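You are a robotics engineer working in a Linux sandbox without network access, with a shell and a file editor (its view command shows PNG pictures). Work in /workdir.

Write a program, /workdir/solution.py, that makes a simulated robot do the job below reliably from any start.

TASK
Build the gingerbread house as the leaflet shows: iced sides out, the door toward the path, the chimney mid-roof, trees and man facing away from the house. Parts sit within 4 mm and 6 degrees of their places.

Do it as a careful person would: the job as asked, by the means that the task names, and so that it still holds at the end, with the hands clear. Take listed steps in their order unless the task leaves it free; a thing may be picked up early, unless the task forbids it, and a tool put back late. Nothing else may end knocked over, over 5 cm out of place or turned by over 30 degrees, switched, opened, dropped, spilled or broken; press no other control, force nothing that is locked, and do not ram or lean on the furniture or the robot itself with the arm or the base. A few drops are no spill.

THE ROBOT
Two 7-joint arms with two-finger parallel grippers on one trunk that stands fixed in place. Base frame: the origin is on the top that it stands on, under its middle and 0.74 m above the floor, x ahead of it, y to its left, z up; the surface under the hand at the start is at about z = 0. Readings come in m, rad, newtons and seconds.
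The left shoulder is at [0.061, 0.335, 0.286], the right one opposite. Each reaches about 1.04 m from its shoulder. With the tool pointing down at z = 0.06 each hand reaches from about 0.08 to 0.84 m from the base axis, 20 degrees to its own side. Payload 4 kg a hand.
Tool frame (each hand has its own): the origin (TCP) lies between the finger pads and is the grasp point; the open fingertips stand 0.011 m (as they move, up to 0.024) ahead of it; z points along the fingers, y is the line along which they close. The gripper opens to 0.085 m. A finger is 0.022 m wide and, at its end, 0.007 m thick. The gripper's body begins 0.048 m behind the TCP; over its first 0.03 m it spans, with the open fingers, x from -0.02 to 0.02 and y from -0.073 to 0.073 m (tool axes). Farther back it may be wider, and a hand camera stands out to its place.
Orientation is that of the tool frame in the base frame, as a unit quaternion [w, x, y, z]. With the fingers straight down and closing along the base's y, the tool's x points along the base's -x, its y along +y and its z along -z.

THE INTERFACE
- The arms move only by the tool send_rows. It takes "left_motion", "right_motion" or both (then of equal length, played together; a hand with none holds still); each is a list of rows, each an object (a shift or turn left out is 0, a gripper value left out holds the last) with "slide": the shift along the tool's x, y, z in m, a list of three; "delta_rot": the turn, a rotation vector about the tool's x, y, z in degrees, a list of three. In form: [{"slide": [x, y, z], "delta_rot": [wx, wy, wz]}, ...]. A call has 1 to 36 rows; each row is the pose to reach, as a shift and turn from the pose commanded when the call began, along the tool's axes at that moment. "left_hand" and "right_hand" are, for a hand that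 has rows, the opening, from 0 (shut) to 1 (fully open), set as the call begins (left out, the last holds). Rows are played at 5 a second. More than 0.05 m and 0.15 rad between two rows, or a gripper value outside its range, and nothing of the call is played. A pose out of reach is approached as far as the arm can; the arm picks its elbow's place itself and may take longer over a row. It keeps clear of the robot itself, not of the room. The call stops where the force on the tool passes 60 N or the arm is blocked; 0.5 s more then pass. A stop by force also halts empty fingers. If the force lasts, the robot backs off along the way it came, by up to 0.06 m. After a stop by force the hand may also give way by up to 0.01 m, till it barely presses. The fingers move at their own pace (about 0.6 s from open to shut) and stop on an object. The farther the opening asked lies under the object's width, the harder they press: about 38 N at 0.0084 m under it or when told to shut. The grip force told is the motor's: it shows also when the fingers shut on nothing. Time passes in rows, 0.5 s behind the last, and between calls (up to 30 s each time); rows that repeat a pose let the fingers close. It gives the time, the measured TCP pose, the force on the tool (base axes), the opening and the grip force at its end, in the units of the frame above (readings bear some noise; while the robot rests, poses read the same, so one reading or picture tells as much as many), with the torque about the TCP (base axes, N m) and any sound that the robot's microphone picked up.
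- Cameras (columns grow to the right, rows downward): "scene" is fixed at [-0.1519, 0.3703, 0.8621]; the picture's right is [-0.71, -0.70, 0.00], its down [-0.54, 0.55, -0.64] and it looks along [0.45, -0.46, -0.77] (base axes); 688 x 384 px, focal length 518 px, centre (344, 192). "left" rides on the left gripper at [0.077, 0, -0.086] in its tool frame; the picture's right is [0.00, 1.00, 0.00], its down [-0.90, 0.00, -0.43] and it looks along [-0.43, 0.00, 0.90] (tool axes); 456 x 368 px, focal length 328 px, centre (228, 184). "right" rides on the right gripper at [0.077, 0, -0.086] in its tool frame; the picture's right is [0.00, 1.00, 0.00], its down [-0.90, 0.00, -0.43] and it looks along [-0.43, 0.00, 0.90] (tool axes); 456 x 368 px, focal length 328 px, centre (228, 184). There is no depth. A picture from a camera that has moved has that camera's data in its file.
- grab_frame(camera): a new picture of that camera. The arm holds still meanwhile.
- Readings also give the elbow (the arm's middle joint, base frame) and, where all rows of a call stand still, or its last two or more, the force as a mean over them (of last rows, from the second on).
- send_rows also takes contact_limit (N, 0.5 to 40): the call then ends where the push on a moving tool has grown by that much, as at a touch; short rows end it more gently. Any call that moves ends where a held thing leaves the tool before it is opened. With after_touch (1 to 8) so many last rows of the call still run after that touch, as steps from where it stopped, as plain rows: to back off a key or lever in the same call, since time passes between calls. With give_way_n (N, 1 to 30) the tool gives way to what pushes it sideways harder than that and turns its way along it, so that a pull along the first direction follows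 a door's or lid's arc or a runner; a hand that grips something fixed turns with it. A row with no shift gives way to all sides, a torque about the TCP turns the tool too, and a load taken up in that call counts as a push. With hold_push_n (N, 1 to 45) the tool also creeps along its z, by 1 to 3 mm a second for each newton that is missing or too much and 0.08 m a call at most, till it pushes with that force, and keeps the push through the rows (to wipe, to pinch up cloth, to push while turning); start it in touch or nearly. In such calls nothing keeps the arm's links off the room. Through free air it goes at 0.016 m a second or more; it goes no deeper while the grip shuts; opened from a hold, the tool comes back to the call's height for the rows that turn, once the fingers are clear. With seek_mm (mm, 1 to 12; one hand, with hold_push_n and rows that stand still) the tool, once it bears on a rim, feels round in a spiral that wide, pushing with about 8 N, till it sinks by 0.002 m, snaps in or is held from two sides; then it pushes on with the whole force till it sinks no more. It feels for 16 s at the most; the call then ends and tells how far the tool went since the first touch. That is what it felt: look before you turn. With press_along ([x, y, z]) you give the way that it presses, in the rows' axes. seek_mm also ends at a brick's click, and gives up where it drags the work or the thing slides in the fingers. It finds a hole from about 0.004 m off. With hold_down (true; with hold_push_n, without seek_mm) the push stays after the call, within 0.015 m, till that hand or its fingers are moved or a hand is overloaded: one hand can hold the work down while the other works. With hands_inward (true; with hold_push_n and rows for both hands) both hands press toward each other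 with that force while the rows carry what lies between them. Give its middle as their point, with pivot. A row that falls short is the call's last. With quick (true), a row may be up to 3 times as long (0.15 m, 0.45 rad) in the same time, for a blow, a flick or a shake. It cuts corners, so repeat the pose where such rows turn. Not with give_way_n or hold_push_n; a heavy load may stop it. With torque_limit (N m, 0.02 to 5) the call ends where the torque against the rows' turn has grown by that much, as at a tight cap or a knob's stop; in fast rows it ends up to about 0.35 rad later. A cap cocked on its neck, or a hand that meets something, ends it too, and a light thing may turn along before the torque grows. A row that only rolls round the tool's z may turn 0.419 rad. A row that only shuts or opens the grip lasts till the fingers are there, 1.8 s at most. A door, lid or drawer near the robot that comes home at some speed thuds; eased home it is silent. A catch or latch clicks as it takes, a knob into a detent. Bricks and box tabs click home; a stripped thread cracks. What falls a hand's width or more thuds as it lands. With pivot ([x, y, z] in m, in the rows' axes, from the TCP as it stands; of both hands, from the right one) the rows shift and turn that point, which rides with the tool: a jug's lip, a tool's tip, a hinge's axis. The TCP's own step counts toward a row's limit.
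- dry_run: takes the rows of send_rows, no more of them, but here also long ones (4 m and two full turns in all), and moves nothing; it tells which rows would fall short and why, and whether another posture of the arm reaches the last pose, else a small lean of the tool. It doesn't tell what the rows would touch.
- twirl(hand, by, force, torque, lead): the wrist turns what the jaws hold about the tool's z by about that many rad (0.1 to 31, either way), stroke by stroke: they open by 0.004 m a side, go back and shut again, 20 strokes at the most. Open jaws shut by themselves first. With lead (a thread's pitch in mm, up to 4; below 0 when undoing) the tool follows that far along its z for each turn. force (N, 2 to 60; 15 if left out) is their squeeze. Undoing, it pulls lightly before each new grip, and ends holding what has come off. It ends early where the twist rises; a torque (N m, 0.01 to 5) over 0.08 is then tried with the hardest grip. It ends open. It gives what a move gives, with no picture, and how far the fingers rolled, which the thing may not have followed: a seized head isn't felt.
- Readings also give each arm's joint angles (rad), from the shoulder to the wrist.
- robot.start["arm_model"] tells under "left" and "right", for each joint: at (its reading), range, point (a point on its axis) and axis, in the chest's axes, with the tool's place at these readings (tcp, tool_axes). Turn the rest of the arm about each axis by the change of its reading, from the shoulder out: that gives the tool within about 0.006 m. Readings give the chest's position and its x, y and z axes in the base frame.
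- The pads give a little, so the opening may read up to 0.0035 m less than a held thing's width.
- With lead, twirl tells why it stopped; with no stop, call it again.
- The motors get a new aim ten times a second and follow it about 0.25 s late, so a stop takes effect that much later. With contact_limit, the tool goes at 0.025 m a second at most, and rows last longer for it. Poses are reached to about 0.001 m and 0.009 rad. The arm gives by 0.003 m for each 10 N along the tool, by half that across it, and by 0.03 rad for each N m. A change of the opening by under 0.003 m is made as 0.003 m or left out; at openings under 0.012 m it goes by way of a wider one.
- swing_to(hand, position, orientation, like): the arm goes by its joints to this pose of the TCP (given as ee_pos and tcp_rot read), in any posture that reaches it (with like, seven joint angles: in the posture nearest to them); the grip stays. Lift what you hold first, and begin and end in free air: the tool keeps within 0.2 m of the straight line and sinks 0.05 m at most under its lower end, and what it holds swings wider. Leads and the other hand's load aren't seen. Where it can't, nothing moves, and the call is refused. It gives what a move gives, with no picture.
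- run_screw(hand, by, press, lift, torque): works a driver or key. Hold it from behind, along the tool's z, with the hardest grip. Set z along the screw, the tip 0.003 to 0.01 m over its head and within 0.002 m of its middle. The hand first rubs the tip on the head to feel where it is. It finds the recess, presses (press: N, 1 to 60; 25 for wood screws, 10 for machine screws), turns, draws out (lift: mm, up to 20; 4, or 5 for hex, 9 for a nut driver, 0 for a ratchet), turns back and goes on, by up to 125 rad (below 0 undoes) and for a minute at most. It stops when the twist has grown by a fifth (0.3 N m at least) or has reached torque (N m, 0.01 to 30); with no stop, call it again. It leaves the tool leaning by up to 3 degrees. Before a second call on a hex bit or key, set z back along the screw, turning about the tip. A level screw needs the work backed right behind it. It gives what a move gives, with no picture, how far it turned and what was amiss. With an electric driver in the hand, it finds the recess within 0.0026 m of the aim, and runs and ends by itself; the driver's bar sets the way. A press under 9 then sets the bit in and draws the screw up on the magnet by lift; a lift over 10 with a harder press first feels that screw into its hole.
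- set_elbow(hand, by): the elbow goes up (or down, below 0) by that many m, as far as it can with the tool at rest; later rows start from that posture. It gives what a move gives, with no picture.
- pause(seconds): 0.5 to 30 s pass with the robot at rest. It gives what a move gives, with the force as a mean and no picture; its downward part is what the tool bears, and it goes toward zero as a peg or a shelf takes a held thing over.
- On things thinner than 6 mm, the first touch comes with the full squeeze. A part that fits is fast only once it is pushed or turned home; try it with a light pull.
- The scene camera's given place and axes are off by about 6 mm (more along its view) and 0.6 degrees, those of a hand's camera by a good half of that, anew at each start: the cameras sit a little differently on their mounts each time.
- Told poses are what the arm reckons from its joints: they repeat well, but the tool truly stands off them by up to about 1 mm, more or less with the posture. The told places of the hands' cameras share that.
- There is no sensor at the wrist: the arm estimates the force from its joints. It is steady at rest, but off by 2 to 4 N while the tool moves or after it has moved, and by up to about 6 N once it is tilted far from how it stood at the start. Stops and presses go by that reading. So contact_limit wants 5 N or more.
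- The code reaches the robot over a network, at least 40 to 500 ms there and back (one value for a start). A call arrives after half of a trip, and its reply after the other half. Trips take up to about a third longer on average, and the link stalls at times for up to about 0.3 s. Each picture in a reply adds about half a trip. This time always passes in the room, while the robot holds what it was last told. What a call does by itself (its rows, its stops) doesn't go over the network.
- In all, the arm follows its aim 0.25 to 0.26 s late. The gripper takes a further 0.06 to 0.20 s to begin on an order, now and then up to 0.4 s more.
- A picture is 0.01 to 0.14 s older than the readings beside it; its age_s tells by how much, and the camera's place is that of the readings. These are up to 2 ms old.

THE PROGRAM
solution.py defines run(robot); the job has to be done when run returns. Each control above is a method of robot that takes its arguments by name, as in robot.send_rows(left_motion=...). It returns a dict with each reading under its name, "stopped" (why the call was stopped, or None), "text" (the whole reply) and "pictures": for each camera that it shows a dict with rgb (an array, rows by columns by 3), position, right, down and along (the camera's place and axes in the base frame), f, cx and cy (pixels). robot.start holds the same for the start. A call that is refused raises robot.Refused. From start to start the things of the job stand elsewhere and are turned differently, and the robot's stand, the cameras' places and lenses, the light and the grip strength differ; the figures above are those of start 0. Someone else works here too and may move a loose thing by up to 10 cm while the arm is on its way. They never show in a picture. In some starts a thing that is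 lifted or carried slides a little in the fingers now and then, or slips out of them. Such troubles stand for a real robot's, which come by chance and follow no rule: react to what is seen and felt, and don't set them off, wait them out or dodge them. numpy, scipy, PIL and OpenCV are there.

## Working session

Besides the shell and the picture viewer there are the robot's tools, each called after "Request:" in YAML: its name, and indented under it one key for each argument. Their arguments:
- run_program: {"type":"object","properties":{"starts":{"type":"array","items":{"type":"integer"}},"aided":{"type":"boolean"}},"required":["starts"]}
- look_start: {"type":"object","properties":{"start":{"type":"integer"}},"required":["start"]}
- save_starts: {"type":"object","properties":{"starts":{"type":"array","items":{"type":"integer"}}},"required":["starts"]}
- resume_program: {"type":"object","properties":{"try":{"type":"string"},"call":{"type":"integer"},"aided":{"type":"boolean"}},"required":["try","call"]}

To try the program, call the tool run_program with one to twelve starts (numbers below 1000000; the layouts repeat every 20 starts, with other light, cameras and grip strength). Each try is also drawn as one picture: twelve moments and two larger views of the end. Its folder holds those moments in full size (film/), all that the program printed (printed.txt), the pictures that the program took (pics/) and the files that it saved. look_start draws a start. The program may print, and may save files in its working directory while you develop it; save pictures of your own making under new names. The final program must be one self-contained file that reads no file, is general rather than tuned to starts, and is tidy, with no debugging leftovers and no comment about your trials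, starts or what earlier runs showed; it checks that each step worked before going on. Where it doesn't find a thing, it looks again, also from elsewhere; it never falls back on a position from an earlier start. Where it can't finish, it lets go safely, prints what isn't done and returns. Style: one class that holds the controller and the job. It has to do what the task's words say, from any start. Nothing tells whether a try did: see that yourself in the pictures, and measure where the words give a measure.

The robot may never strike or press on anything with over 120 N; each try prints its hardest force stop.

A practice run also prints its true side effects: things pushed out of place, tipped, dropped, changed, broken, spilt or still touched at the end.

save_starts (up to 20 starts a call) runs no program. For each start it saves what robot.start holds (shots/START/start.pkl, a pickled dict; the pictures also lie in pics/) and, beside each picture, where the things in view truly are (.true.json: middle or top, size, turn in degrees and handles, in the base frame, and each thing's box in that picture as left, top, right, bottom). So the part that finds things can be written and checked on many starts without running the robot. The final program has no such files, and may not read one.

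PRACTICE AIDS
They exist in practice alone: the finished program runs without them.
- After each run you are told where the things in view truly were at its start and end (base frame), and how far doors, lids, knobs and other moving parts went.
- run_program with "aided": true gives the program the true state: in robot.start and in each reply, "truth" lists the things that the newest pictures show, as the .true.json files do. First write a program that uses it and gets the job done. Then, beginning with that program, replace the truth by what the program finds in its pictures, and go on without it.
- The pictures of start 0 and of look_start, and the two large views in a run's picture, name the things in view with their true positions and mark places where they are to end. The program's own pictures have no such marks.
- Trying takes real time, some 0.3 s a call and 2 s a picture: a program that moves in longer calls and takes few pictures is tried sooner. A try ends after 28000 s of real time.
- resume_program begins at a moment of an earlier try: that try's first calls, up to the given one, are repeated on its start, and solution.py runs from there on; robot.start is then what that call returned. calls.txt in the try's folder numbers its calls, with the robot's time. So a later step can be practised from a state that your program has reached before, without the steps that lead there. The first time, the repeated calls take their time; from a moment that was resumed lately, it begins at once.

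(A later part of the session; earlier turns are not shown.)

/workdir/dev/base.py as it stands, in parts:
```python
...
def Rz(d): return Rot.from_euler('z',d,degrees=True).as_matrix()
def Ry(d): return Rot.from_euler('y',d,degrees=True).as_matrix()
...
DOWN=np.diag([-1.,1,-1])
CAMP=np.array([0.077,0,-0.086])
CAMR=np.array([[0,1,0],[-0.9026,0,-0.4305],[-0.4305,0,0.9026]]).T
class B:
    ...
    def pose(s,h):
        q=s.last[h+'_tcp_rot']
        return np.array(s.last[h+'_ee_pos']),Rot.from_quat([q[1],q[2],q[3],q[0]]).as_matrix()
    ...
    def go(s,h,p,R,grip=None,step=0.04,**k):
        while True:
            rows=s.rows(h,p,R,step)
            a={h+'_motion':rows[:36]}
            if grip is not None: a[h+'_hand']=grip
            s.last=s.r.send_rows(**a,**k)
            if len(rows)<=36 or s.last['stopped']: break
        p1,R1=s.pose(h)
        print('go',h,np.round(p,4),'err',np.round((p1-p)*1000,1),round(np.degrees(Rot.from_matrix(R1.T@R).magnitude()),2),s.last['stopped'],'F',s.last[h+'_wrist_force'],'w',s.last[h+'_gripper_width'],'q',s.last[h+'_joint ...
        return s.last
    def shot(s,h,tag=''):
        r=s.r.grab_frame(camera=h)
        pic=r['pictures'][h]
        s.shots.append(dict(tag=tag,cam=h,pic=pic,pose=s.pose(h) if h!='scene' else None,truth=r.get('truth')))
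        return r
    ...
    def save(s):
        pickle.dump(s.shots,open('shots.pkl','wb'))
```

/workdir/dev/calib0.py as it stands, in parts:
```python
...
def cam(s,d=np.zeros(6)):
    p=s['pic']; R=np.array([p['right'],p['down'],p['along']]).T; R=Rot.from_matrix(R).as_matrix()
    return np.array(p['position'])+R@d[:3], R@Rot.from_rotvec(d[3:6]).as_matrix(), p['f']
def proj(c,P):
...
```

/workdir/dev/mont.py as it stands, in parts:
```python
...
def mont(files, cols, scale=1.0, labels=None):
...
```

View /workdir/view/a.png

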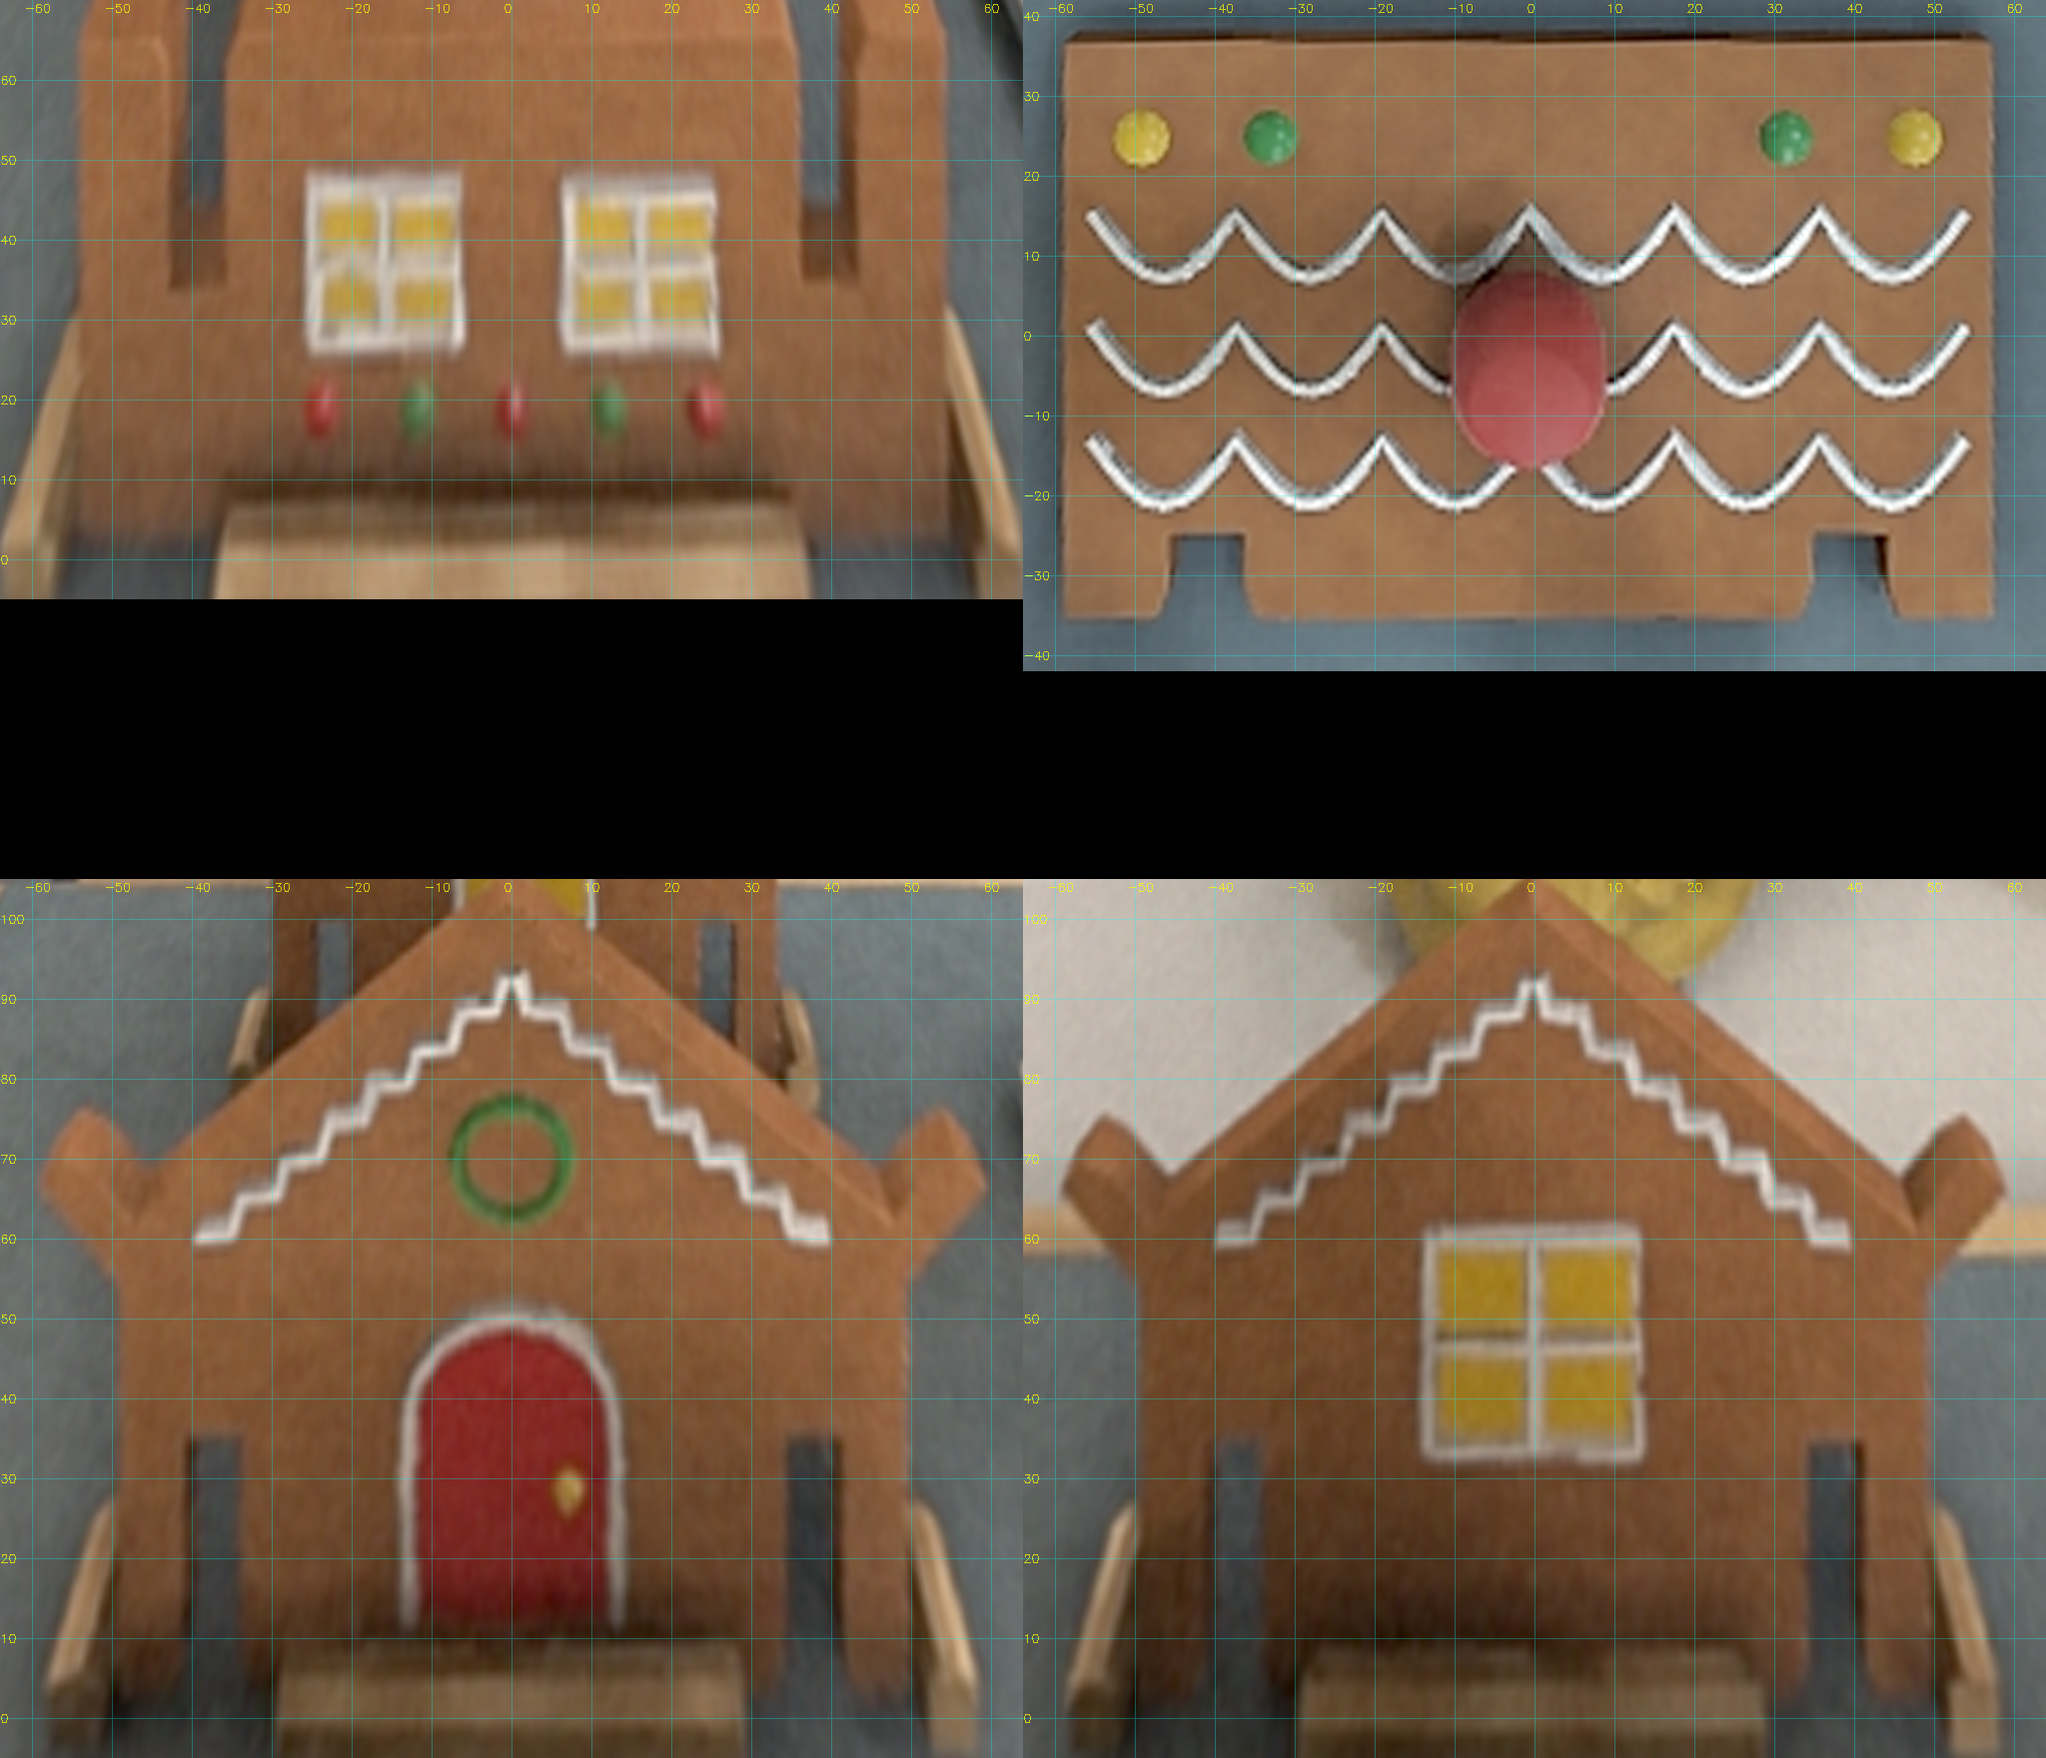

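View /workdir/view/b.png

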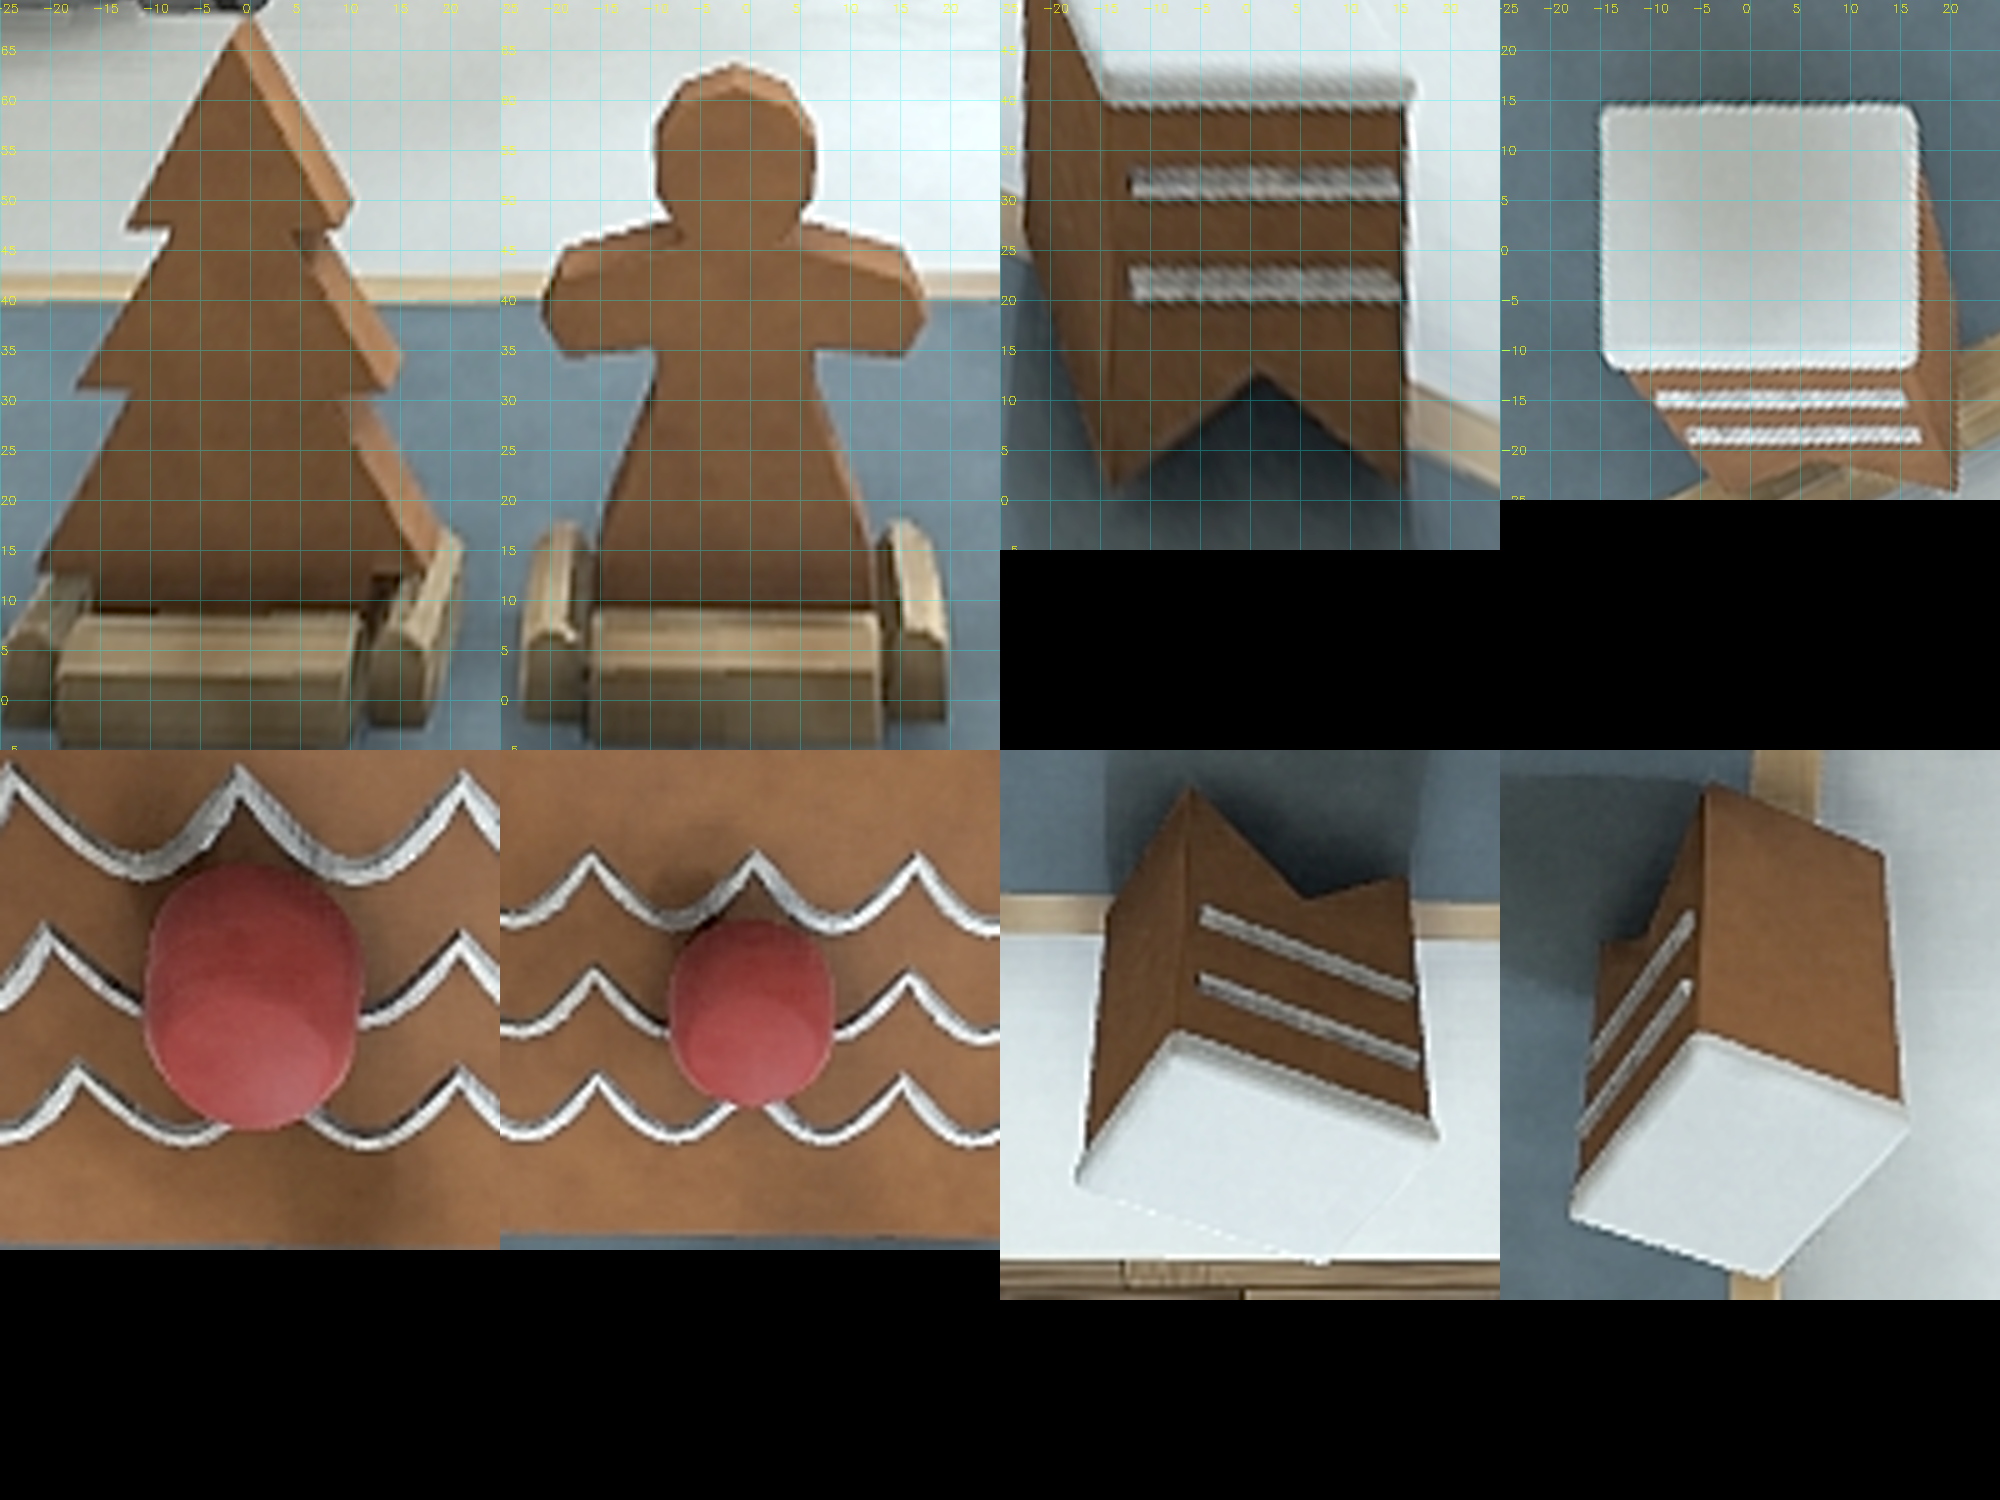

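```bash
cd /workdir && cat > dev/kin.py <<'E'
def rotv(w):
    a=np.sqrt(w@w)
    K=np.array([[0,-w[2],w[1]],[w[2],0,-w[0]],[-w[1],w[0],0]])
    if a<1e-9: return np.eye(3)+K
    return np.eye(3)+np.sin(a)/a*K+(1-np.cos(a))/a**2*K@K
class Arm:
    def __init__(s,start,h):
        m=start['arm_model'][h]; C=np.array(start['chest axes']).T; o=np.array(start['chest position'])
        s.at=np.array(m['at']); s.lim=np.array(m['range'])
        s.pt=np.array(m['point'])@C.T+o; s.ax=np.array(m['axis'])@C.T; s.ax/=np.linalg.norm(s.ax,axis=1)[:,None]
        s.tcp=C@m['tcp']+o; s.R=C@Rot.from_matrix(np.array(m['tool_axes']).T).as_matrix(); s.sg=1 if h=='left' else -1
    def fk(s,q):
        R=np.eye(3); t=np.zeros(3); P=[];A=[]
        for i in range(7):
            P.append(R@s.pt[i]+t); A.append(R@s.ax[i])
            M=rotv(s.ax[i]*(q[i]-s.at[i])); t=t+R@(s.pt[i]-M@s.pt[i]); R=R@M
        return R@s.tcp+t,R@s.R,np.array(P),np.array(A)
    def solve(s,p,R,q,free):
        q=np.array(q,float)
        for it in range(60):
            p1,R1,P,A=s.fk(q)
            e=np.r_[p-p1,0.3*Rot.from_matrix(R@R1.T).as_rotvec()]
            if e@e<1e-8: return q
            J=np.vstack([np.cross(A,p1-P).T,0.3*A.T])[:,free]
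            d=J.T@np.linalg.solve(J@J.T+1e-4*np.eye(6),e)
            q[free]+=d*min(1,0.5/abs(d).max())
        return None
    def ik(s,p,R):
        w=p-0.31*R[:,2]-s.pt[1]; az=np.arctan2(w[1],w[0]); best=None
        for q3 in (0,-0.35,0.35,-0.7,0.7,-1.05,1.05):
            q=np.array([-s.sg*az,0.5,q3,1.7,0,1.0,0])
            p1,R1,P,A=s.fk(q)
            q[6]=np.arctan2(np.cross(R1[:,0],R[:,0])@A[6],R1[:,0]@R[:,0])
            q=s.solve(p,R,q,[0,1,3,4,5,6])
            if q is None: continue
            q=(q+np.pi)%(2*np.pi)-np.pi
            m=np.minimum(q-s.lim[:,0],s.lim[:,1]-q)
            c=0.3*q3**2+0.1*q[4]**2+20*(np.maximum(0.35-m,0)**2).sum()+(100 if m.min()<0.03 else 0)
            if best is None or c<best[0]: best=(c,q)
        return best
def quat(R):
    q=Rot.from_matrix(R).as_quat(); return [float(q[3]),float(q[0]),float(q[1]),float(q[2])]
E
cat > dev/t1.py <<'E'
st=pickle.load(open('shots/0/start.pkl','rb'))
for h in ('left','right'):
    a=Arm(st,h)
    print(a.fk(st[h+'_joint angles'])[:2],st[h+'_ee_pos'])
    for yaw in range(0,360,45):
        t=time.time(); r=a.ik(np.array([0.33,0.02,0.1]),Rz(yaw)@DOWN); print(h,yaw,round(r[0],2),r[1].round(2),round(time.time()-t,3))
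a=Arm(st,'right')
for az in (0,90,180,270):
  for yaw in (0,90,180,270):
    R=Rz(az)@Ry(38)@Rz(yaw)@DOWN; r=a.ik(np.array([0.33,0.02,0.125])+Rz(az)@[0.03,0,0],R); print(az,yaw,r and (round(r[0],2),r[1].round(2)))
E
cat dev/base.py dev/kin.py dev/t1.py > /tmp/t.py; python3 /tmp/t.py
cat > dev/ex3.py <<'E'
def run(robot):
    b=B(robot); A={h:Arm(robot.start,h) for h in('left','right')}
    def rep(tag,h,p,R):
        p1,R1=b.pose(h)
        print(tag,'t',b.last['t'],'err',np.round((p1-p)*1000,1),np.round(np.degrees(Rot.from_matrix(R1@R.T).as_rotvec()),2),b.last['stopped'],'F',b.last[h+'_wrist_force'],b.last[h+'_moment'],'w',b.last[h+'_gripper_width'],b.last[h+'_gripper_force'])
    def swing(h,p,R):
        p=np.array(p); q=A[h].ik(p,R)[1]
        b.last=robot.swing_to(hand=h,position=list(map(float,p)),orientation=quat(R),like=list(map(float,q)))
        rep('swing',h,p,R); print('   q',q.round(2),b.last[h+'_joint angles'])
    def rel(h,d,n=1,R=None,**k):
        d=R.T@np.array(d)
        b.last=robot.send_rows(**{h+'_motion':[{'slide':list(map(float,d*(i+1)/n))} for i in range(n)]},**k)
    def camtcp(h):
        r=b.shot(h); pic=r['pictures'][h]; Rc=np.array([pic['right'],pic['down'],pic['along']]).T
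        R=Rc@CAMR.T; return np.array(pic['position'])-R@CAMP,R,r
    swing('right',[0.3,-0.33,0.25],Rz(-90)@DOWN)
    h='left'; R=Rz(90-1.3)@DOWN; p=np.array([0.224,0.212,0.16])
    swing(h,p,R)
    for i in range(3): b.last=robot.pause(seconds=0.5); rep('pause',h,p,R)
    pc,Rc,r=camtcp(h); print('cam',np.round((pc-p)*1000,1),np.round(np.degrees(Rot.from_matrix(Rc@R.T).as_rotvec()),2),r['text'],r['taken'])
    for d in ([0.0005,0,0],[0.0005,0,0],[0.0005,0,0],[-0.0005,0,0],[-0.0005,0,0],[-0.0005,0,0],[0,0.001,0],[0,-0.001,0],[0.03,0,0],[-0.03,0,0]):
        rel(h,d,1,R); p=p+d; rep('rel %s'%d,h,p,R); b.last=robot.pause(seconds=0.5); rep('   pause',h,p,R)
    d=[0,0,-0.082]; rel(h,d,8,R,left_hand=0.3); p=p+d; rep('down',h,p,R);b.last=robot.pause(seconds=0.5); rep('   pause',h,p,R)
    b.shot(h,'pre')
    rel(h,[0,0,0],1,R,left_hand=0.0); rep('close',h,p,R);print(b.last['text']);b.last=robot.pause(seconds=0.5); rep('   pause',h,p,R)
    b.shot(h,'closed')
    d=[0,0,0.08]; rel(h,d,6,R); p=p+d; rep('up',h,p,R); print(b.last['truth'])
    b.shot(h,'lifted')
    Rc=Rz(-91.3); t=np.array([0.309,0.02,0])+Rc@[0.038,0.031,0]; 
    R=Rz(180-1.3)@DOWN; p=t+[0,0,0.158]; swing(h,p,R)
    b.shot(h,'over')
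    d=[0,0,-0.052]; rel(h,d,5,R); p=p+d; rep('down',h,p,R);b.last=robot.pause(seconds=0.5); rep('   pause',h,p,R)
    b.shot(h,'over')
    swing('right',[0.33,-0.16,0.12],Rz(90)@Ry(-25)@DOWN)
    b.shot('right','observer')
    d=[0,0,-0.021]; rel(h,d,8,R,contact_limit=6); p=p+d; rep('insert',h,p,R); print(b.last['text']); b.last=robot.pause(seconds=0.5); rep('   pause',h,p,R)
    b.shot(h,'in'); b.shot('right','observer')
    rel(h,[0,0,0],1,R); rep('hold',h,p,R)
    rel(h,[0,0,0],1,R,left_hand=0.25); rep('open',h,p,R)
    d=[0,0,0.07]; rel(h,d,5,R); p=p+d; rep('up',h,p,R)
    b.shot(h,'after');r=b.shot('right','observer'); print(r['truth'])
    b.save()
E
cat dev/base.py dev/kin.py dev/ex3.py > solution.py
```

```text
(array([0.43491593, 0.14726941, 0.33441762]), array([[-9.99994988e-01,  2.85606256e-03, -1.38104792e-03],
       [ 2.85513112e-03,  9.99995716e-01,  6.75947087e-04],
       [ 1.38297255e-03,  6.72000590e-04, -9.99998818e-01]])) [0.4356, 0.148, 0.3345]
left 0 0.0 [0.85 0.52 0.   1.92 0.   0.7  2.29] 0.026
left 45 0.0 [0.85 0.52 0.   1.92 0.   0.7  1.5 ] 0.022
left 90 0.0 [0.85 0.52 0.   1.92 0.   0.7  0.72] 0.021
left 135 0.0 [ 0.85  0.52  0.    1.92  0.    0.7  -0.07] 0.023
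left 180 0.0 [ 0.85  0.52  0.    1.92  0.    0.7  -0.85] 0.026
left 225 0.0 [ 0.85  0.52  0.    1.92  0.    0.7  -1.64] 0.039
left 270 0.0 [ 0.85  0.52  0.    1.92  0.    0.7  -2.42] 0.026
left 315 0.18 [ 1.34  0.59  0.7   1.94 -0.53  0.79 -2.69] 0.008
(array([ 0.47789964, -0.25919647,  0.26331749]), array([[-9.99997978e-01,  3.63292142e-04,  1.98816433e-03],
       [ 3.66498706e-04,  9.99998652e-01,  1.61270022e-03],
       [-1.98757570e-03,  1.61342557e-03, -9.99996723e-01]])) [0.4779, -0.2597, 0.2635]
right 0 0.0 [0.91 0.57 0.   1.82 0.   0.75 2.23] 0.012
right 45 0.1 [ 0.67  0.61 -0.35  1.81  0.28  0.77  2.76] 0.009
right 90 0.0 [ 0.91  0.57  0.    1.82  0.    0.75 -2.48] 0.01
right 135 0.0 [ 0.91  0.57  0.    1.82  0.    0.75 -1.7 ] 0.009
right 180 0.0 [ 0.91  0.57  0.    1.82  0.    0.75 -0.91] 0.009
right 225 0.0 [ 0.91  0.57  0.    1.82  0.    0.75 -0.13] 0.009
right 270 0.0 [0.91 0.57 0.   1.82 0.   0.75 0.66] 0.009
right 315 0.0 [0.91 0.57 0.   1.82 0.   0.75 1.45] 0.009
0 0 (np.float64(0.01), array([ 0.62,  0.93,  0.  ,  1.21, -0.36,  1.57,  2.63]))
0 90 (np.float64(0.01), array([ 0.62,  0.93,  0.  ,  1.21, -0.36,  1.57, -2.08]))
0 180 (np.float64(0.01), array([ 0.62,  0.93,  0.  ,  1.21, -0.36,  1.57, -0.51]))
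0 270 (np.float64(0.01), array([ 0.62,  0.93,  0.  ,  1.21, -0.36,  1.57,  1.06]))
90 0 (np.float64(0.04), array([ 1.28,  1.01,  0.35,  1.07,  0.05,  1.67, -2.58]))
90 90 (np.float64(0.01), array([ 1.13,  0.99,  0.  ,  1.06,  0.27,  1.7 , -1.18]))
90 180 (np.float64(0.01), array([1.13, 0.99, 0.  , 1.06, 0.27, 1.7 , 0.39]))
90 270 (np.float64(0.01), array([1.13, 0.99, 0.  , 1.06, 0.27, 1.7 , 1.96]))
180 0 (np.float64(0.13), array([ 1.43,  0.53,  0.  ,  2.15,  1.14,  0.73, -2.41]))
180 90 (np.float64(0.13), array([ 1.43,  0.53,  0.  ,  2.15,  1.14,  0.73, -0.84]))
180 180 (np.float64(0.13), array([1.43, 0.53, 0.  , 2.15, 1.14, 0.73, 0.73]))
180 270 (np.float64(0.13), array([1.43, 0.53, 0.  , 2.15, 1.14, 0.73, 2.3 ]))
270 0 (np.float64(0.57), array([ 0.18,  0.49, -0.35,  2.31, -1.47,  0.42,  2.5 ]))
270 90 (np.float64(0.57), array([ 0.18,  0.49, -0.35,  2.31, -1.47,  0.42, -2.21]))
270 180 (np.float64(0.57), array([ 0.18,  0.49, -0.35,  2.31, -1.47,  0.42, -0.64]))
270 270 (np.float64(0.57), array([ 0.18,  0.49, -0.35,  2.31, -1.47,  0.42,  0.93]))
```

Request:
run_program:
  starts: [0]
  aided: true

```text
start 0: the program ran to its end; ended at 67 s after 50 calls; force stops 0; side effects: none; picture: runs/005_start0/film.png
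truly, at the start (base frame, m): cake board middle [0.309, 0.02, 0.022], turned -91.0 degrees; gingerbread wall middle [0.224, 0.212, 0.044], turned -91.0 degrees; gingerbread wall middle [0.284, 0.21, 0.044], turned -91.0 degrees; gingerbread door gable middle [0.349, 0.214, 0.062], turned -91.0 degrees; gingerbread window gable middle [0.419, 0.212, 0.062], turned -91.0 degrees; gingerbread roof middle [0.309, -0.17, 0.023], turned -91.0 degrees; gingerbread roof middle [0.409, -0.173, 0.023], turned -91.0 degrees; gingerbread chimney middle [0.343, -0.302, 0.033], turned -28.0 degrees; gingerbread tree middle [0.231, -0.124, 0.045], turned -91.0 degrees; gingerbread man middle [0.23, -0.191, 0.042], turned -91.0 degrees; gingerbread tree middle [0.228, -0.258, 0.045], turned -91.0 degrees; leaflet middle [0.598, -0.169, 0.133], turned -88.0 degrees; yellow t-shirt middle [0.624, 0.186, 0.035], its own corners (two of the hem, then the upper outer ends) [[0.648, 0.126, 0.001], [0.601, 0.177, 0.001], [0.635, 0.292, 0.001], [0.663, 0.21, 0.001]], the middle of its top edge [0.645, 0.202, 0.077], 17% lying open; parts board middle [0.314, 0.02, 0.011], turned -91.0 degrees
truly, at the end (base frame, m): cake board middle [0.309, 0.02, 0.022], turned -91.0 degrees; gingerbread wall middle [0.224, 0.212, 0.044], turned -91.0 degrees; gingerbread wall middle [0.284, 0.21, 0.044], turned -91.0 degrees; gingerbread door gable middle [0.349, 0.214, 0.062], turned -91.0 degrees; gingerbread window gable middle [0.419, 0.212, 0.062], turned -91.0 degrees; gingerbread roof middle [0.309, -0.17, 0.023], turned -91.0 degrees; gingerbread roof middle [0.409, -0.173, 0.023], turned -91.0 degrees; gingerbread chimney middle [0.343, -0.302, 0.033], turned -28.0 degrees; gingerbread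 tree middle [0.231, -0.124, 0.045], turned -91.0 degrees; gingerbread man middle [0.23, -0.191, 0.042], turned -91.0 degrees; gingerbread tree middle [0.228, -0.258, 0.045], turned -91.0 degrees; parts board middle [0.314, 0.02, 0.011], turned -91.0 degrees; leaflet middle [0.598, -0.169, 0.133], turned -88.0 degrees; yellow t-shirt middle [0.624, 0.186, 0.035], its own corners (two of the hem, then the upper outer ends) [[0.648, 0.126, 0.001], [0.601, 0.177, 0.001], [0.635, 0.292, 0.001], [0.663, 0.21, 0.001]], the middle of its top edge [0.645, 0.202, 0.077], 17% lying open
  -0.08] None F [-0.1, -1.5, 0.5] [0.14, 0.06, -0.09] w 0.0209 0.1
up t 67.0 err [-0.1 -0.4 -0.2] [-0.23 -0.11 -0.08] None F [0.2, 0.1, -1.0] [-0.1, 0.14, -0.09] w 0.0209 0.0
[{'name': 'cake board', 'centre': [0.309, 0.02, 0.022], 'size': [0.2, 0.2, 0.019], 'yaw': -91.0, 'tilt': 0, 'foot_top_z': [0.012, 0.031]}, {'name': 'gingerbread wall', 'centre': [0.224, 0.212, 0.044], 'size': [0.11, 0.006, 0.063], 'yaw': -91.0, 'tilt': 0, 'foot_top_z': [0.012, 0.075]}, {'name': 'gingerbread wall', 'centre': [0.284, 0.21, 0.044], 'size': [0.11, 0.006, 0.063], 'yaw': -91.0, 'tilt': 0, 'foot_top_z': [0.012, 0.075]}, {'name': 'gingerbread door gable', 'centre': [0.349, 0.214, 0.062], 'size': [0.121, 0.006, 0.1], 'yaw': -91.0, 'tilt': 0, 'foot_top_z': [0.012, 0.112]}, {'name': 'gingerbread window gable', 'centre': [0.419, 0.212, 0.062], 'size': [0.121, 0.006, 0.1], 'yaw': -91.0, 'tilt': 0, 'foot_top_z': [0.012, 0.112]}, {'name': 'gingerbread roof', 'centre': [0.309, -0.17, 0.023], 'size': [0.116, 0.072, 0.022], 'yaw': -91.0, 'tilt': 0, 'foot_top_z': [0.012, 0.034], 'handles': [[0.307, -0.17, 0.026]]}, {'name': 'gingerbread roof', 'centre': [0.409, -0.173, 0.023], 'size': [0.116, 0.072, 0.022], 'yaw': -91.0, 'tilt':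 0, 'foot_top_z': [0.012, 0.034], 'handles': [[0.407, -0.173, 0.026]]}, {'name': 'gingerbread chimney', 'centre': [0.343, -0.302, 0.033], 'size': [0.03, 0.024, 0.042], 'yaw': -28.0, 'tilt': 0, 'foot_top_z': [0.012, 0.054]}, {'name': 'gingerbread tree', 'centre': [0.231, -0.124, 0.045], 'size': [0.04, 0.006, 0.066], 'yaw': -91.0, 'tilt': 0, 'foot_top_z': [0.012, 0.078]}, {'name': 'gingerbread man', 'centre': [0.23, -0.191, 0.042], 'size': [0.039, 0.006, 0.06], 'yaw': -91.0, 'tilt': 0, 'foot_top_z': [0.012, 0.073]}, {'name': 'gingerbread tree', 'centre': [0.228, -0.258, 0.045], 'size': [0.04, 0.006, 0.066], 'yaw': -91.0, 'tilt': 0, 'foot_top_z': [0.012, 0.078]}, {'name': 'parts board', 'centre': [0.314, 0.02, 0.011], 'size': [0.66, 0.3, 0.022], 'yaw': -91.0, 'tilt': 0, 'foot_top_z': [0.0, 0.022]}, {'name': 'leaflet', 'centre': [0.598, -0.169, 0.133], 'size': [0.42, 0.193, 0.265], 'yaw': -88.0, 'tilt': 0, 'foot_top_z': [0.0, 0.265]}, {'name': 'yellow t-shirt', 'centre': [0.624, 0.186, 0.035], 'corners': [[0.721, 0.183, 0.031], [0.606, 0.309, 0.005], [0.509, 0.216, 0.003], [0.675, 0.1, 0.059]], 'top_z': 0.103, 'own_corners': [[0.648, 0.126, 0.001], [0.601, 0.177, 0.001], [0.635, 0.292, 0.001], [0.663, 0.21, 0.001]], 'lies_open': 0.17, 'neck': [0.645, 0.202, 0.077]}]
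```

```bash
cd /workdir; cut -c1-260 runs/005_start0/printed.txt | grep -v "^right_\|^chest"; cat > dev/show.py <<'E'
import pickle,cv2,sys
from dev.mont import mont
S=pickle.load(open(sys.argv[1]+'/shots.pkl','rb'))
idx=eval(sys.argv[2]) if len(sys.argv)>2 else range(len(S))
cv2.imwrite('view/a.png',mont([S[i]['pic']['rgb'][...,::-1].copy() for i in idx],int(sys.argv[3]) if len(sys.argv)>3 else 4,float(sys.argv[4]) if len(sys.argv)>4 else 1,[f"{i} {S[i]['tag']}" for i in idx]))
E
python3 -m dev.show runs/005_start0
```

```text
swing t 4.0 err [ 0.1  0.5 -0.1] [ 0.16  0.   -0.16] None F [0.5, -0.3, 0.1] [0.25, 0.05, -0.07] w 0.0851 0.0
   q [-0.01 -0.09  0.    2.14  0.    1.09  1.58] [-0.044, -0.091, -0.035, 2.142, -0.005, 1.091, 1.58]
swing t 9.5 err [ 0.1 -0.3  0.3] [ 0.    0.   -0.16] None F [0.1, 0.1, -0.6] [0.05, -0.02, -0.07] w 0.0851 0.0
   q [ 0.26 -0.   -0.35  2.43 -0.    0.72  0.98] [0.288, -0.002, -0.326, 2.426, -0.002, 0.719, 0.984]
pause t 10.6 err [ 0.2 -0.3  0.3] [ 0.    0.16 -0.16] None F [0.1, 0.0, -0.6] [0.05, 0.0, -0.08] w 0.0851 0.1
pause t 11.8 err [ 0.2 -0.3  0.3] [ 0.    0.16 -0.16] None F [0.1, 0.0, -0.6] [0.05, -0.02, -0.07] w 0.0851 0.1
pause t 12.9 err [ 0.2 -0.3  0.3] [ 0.    0.16 -0.16] None F [0.1, 0.0, -0.7] [0.05, -0.01, -0.07] w 0.0851 0.1
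cam [1.2 0.1 0.5] [-0.07  0.09 -0.21] taken 
rel [0.0005, 0, 0] t 14.1 err [0.2 0.5 0.3] [ 0.    0.16 -0.16] None F [-0.1, 0.1, -0.6] [0.02, -0.02, -0.08] w 0.0851 0.1
   pause t 15.2 err [0.1 0.5 0.3] [ 0.    0.16 -0.16] None F [-0.1, 0.1, -0.6] [0.02, -0.03, -0.08] w 0.0851 0.1
rel [0.0005, 0, 0] t 16.1 err [-0.4  0.5  0.3] [ 0.    0.16 -0.16] None F [-0.1, 0.1, -0.6] [0.01, -0.03, -0.07] w 0.0851 0.1
   pause t 17.2 err [-0.4  0.5  0.3] [ 0.    0.16 -0.16] None F [-0.1, 0.1, -0.6] [0.01, -0.03, -0.07] w 0.0851 0.0
rel [0.0005, 0, 0] t 18.1 err [-0.2 -0.5  0.2] [ 0.    0.16 -0.16] None F [-0.4, -0.2, -0.9] [0.05, -0.05, -0.06] w 0.0851 0.1
   pause t 19.2 err [-0.2 -0.4  0.3] [ 0.    0.16 -0.16] None F [-0.4, -0.2, -0.9] [0.03, -0.04, -0.06] w 0.0851 0.0
rel [-0.0005, 0, 0] t 20.1 err [ 0.3 -0.4  0.3] [ 0.    0.16 -0.16] None F [-0.4, -0.2, -0.9] [0.03, -0.05, -0.07] w 0.0851 0.1
   pause t 21.3 err [ 0.3 -0.4  0.3] [ 0.    0.16 -0.16] None F [-0.4, -0.2, -0.9] [0.03, -0.04, -0.07] w 0.0851 0.2
rel [-0.0005, 0, 0] t 22.1 err [-0.1  0.3  0.2] [ 0.    0.16 -0.16] None F [0.0, -0.6, -0.6] [0.1, 0.01, -0.08] w 0.0851 0.1
   pause t 23.3 err [-0.1  0.3  0.2] [ 0.    0.16 -0.16] None F [0.0, -0.5, -0.6] [0.11, 0.02, -0.08] w 0.0851 0.0
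rel [-0.0005, 0, 0] t 24.1 err [0.4 0.3 0.2] [ 0.    0.16 -0.16] None F [0.0, -0.5, -0.6] [0.11, 0.02, -0.07] w 0.0851 0.2
   pause t 25.3 err [0.4 0.3 0.2] [ 0.    0.16 -0.16] None F [0.0, -0.5, -0.6] [0.11, 0.02, -0.09] w 0.0851 0.2
rel [0, 0.001, 0] t 26.2 err [-0.1 -0.1  0.3] [ 0.    0.16 -0.16] None F [-0.1, -0.1, 0.0] [0.12, 0.06, -0.11] w 0.0851 0.0
   pause t 27.3 err [-0.1 -0.1  0.3] [ 0.    0.16 -0.16] None F [-0.1, -0.1, 0.1] [0.13, 0.07, -0.12] w 0.0851 0.0
rel [0, -0.001, 0] t 28.2 err [-0.2 -0.6  0.3] [ 0.    0.16 -0.32] None F [0.2, 0.5, -0.2] [0.02, 0.18, -0.12] w 0.0851 0.1
   pause t 29.4 err [-0.2 -0.5  0.3] [ 0.    0.16 -0.16] None F [0.2, 0.6, -0.2] [0.0, 0.19, -0.13] w 0.0851 0.1
rel [0.03, 0, 0] t 30.2 err [ 0.9 -0.1  0.2] [-0.08  0.24 -0.16] None F [-0.4, 0.8, -0.2] [-0.31, -0.02, -0.05] w 0.0851 0.0
   pause t 31.4 err [ 0.4 -0.2  0.3] [ 0.    0.16 -0.16] None F [-0.6, 0.8, -0.2] [-0.33, -0.03, -0.05] w 0.0851 0.2
rel [-0.03, 0, 0] t 32.2 err [-0.2  0.5  0.1] [-0.   -0.16 -0.32] None F [1.2, -0.2, -0.7] [0.04, 0.13, -0.02] w 0.0851 0.1
   pause t 33.4 err [ 0.3  0.6 -0.1] [ 0.    0.16 -0.16] None F [1.3, -0.2, -0.7] [0.02, 0.14, -0.02] w 0.0851 0.1
down t 35.8 err [ 0.6 -0.2 19.4] [ 0.16 -0.   -0.16] None F [0.9, 0.0, 0.7] [0.08, 0.21, -0.04] w 0.026 0.0
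   pause t 36.9 err [ 0.3  0.  19.4] [ 0.16 -0.   -0.32] None F [0.8, 0.0, 0.8] [0.07, 0.2, -0.02] w 0.026 0.0
close t 38.4 err [ 0.4 -0.3 19.9] [ 0.16 -0.    0.17] None F [-0.3, -0.6, 1.9] [-0.01, 0.13, -0.06] w 0.0 30.4
t: 38.4
left_ee_pos: [0.2244, 0.2117, 0.0979]
left_tcp_rot: [0.001, -0.7, 0.714, 0.001]
left_wrist_force: [-0.3, -0.6, 1.9]
left_mean force: [0.12, -0.06, 2.53]
left_moment: [-0.01, 0.13, -0.06]
left_gripper_width: 0.0
left_gripper_force: 30.4
left_joint angles: [-0.215, 0.387, -1.045, 2.527, 0.712, 0.525, 0.152]
left_elbow: [0.208, 0.3711, 0.678]
left joints allow a turn about the tool's z of: [3.84, -3.491]
   pause t 39.6 err [ 0.3 -0.2 19.8] [ 0.16 -0.    0.17] None F [-0.4, -0.8, 1.4] [-0.02, 0.13, -0.06] w 0.0 30.4
up t 41.7 err [ 0.4  0.1 19.6] [ 0.08 -0.08  0.33] None F [-1.1, -0.6, -0.2] [0.0, 0.05, -0.16] w 0.0 30.2
[{'name': 'cake board', 'centre': [0.309, 0.02, 0.022], 'size': [0.2, 0.2, 0.019], 'yaw': -91.0, 'tilt': 0, 'foot_top_z': [0.012, 0.031]}, {'name': 'gingerbread wall', 'centre': [0.224, 0.212, 0.044], 'size': [0.11, 0.006, 0.063], 'yaw': -91.0, 'tilt': 0, 'foo
swing t 47.3 err [-0.   0.1 -0.1] [-0.11  0.   -0.08] None F [-0.3, -0.3, -1.2] [0.01, 0.13, -0.18] w 0.0 30.9
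   q [ 0.89  0.49  0.    1.74  0.    0.92 -0.87] [0.881, 0.485, -0.016, 1.738, 0.007, 0.916, -0.874]
down t 49.2 err [-0.2 -0.1 -0.5] [-0.11  0.   -0.08] None F [0.8, -0.3, 0.2] [0.05, 0.26, -0.09] w 0.0 30.1
   pause t 50.4 err [-0.1 -0.2 -0. ] [-0.23  0.   -0.08] None F [0.8, -0.3, 0.3] [0.05, 0.25, -0.1] w 0.0 30.6
swing t 59.2 err [-0.4  0.3  0.3] [ 0.   -0.19  0.12] None F [1.2, -0.2, -0.7] [0.1, 0.15, 0.11] w 0.0851 0.0
   q [-0.14  0.36 -0.35  2.35 -0.73  0.47 -1.1 ] [-0.117, 0.351, -0.323, 2.358, -0.744, 0.478, -1.079]
insert t 61.7 err [-0.3  0.2  0. ] [-0.11  0.   -0.08] None F [-0.1, -1.5, 0.5] [0.16, 0.04, -0.09] w 0.0 30.7
t: 61.7
left_ee_pos: [0.3388, -0.0185, 0.085]
left_tcp_rot: [0.001, 1.0, -0.012, 0.0]
left_wrist_force: [-0.1, -1.5, 0.5]
left_moment: [0.16, 0.04, -0.09]
left_gripper_width: 0.0
left_gripper_force: 30.7
left_joint angles: [0.883, 0.606, -0.014, 1.82, 0.009, 0.714, -0.876]
left_elbow: [0.216, 0.1483, 0.6321]
left joints allow a turn about the tool's z of: [4.887, -3.142]
   pause t 62.9 err [-0.2 -0.   0.4] [-0.23  0.   -0.08] None F [-0.1, -1.5, 0.5] [0.15, 0.05, -0.09] w 0.0 30.5
hold t 64.2 err [-0.2  0.1  0.3] [-0.23  0.   -0.08] None F [-0.1, -1.5, 0.5] [0.16, 0.04, -0.08] w 0.0 29.9
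open t 65.3 err [-0.2  0.1  0.3] [-0.23  0.   -0.08] None F [-0.1, -1.5, 0.5] [0.14, 0.06, -0.09] w 0.0209 0.1
up t 67.0 err [-0.1 -0.4 -0.2] [-0.23 -0.11 -0.08] None F [0.2, 0.1, -1.0] [-0.1, 0.14, -0.09] w 0.0209 0.0
[{'name': 'cake board', 'centre': [0.309, 0.02, 0.022], 'size': [0.2, 0.2, 0.019], 'yaw': -91.0, 'tilt': 0, 'foot_top_z': [0.012, 0.031]}, {'name': 'gingerbread wall', 'centre': [0.224, 0.212, 0.044], 'size': [0.11, 0.006, 0.063], 'yaw': -91.0, 'tilt': 0, 'foo
```

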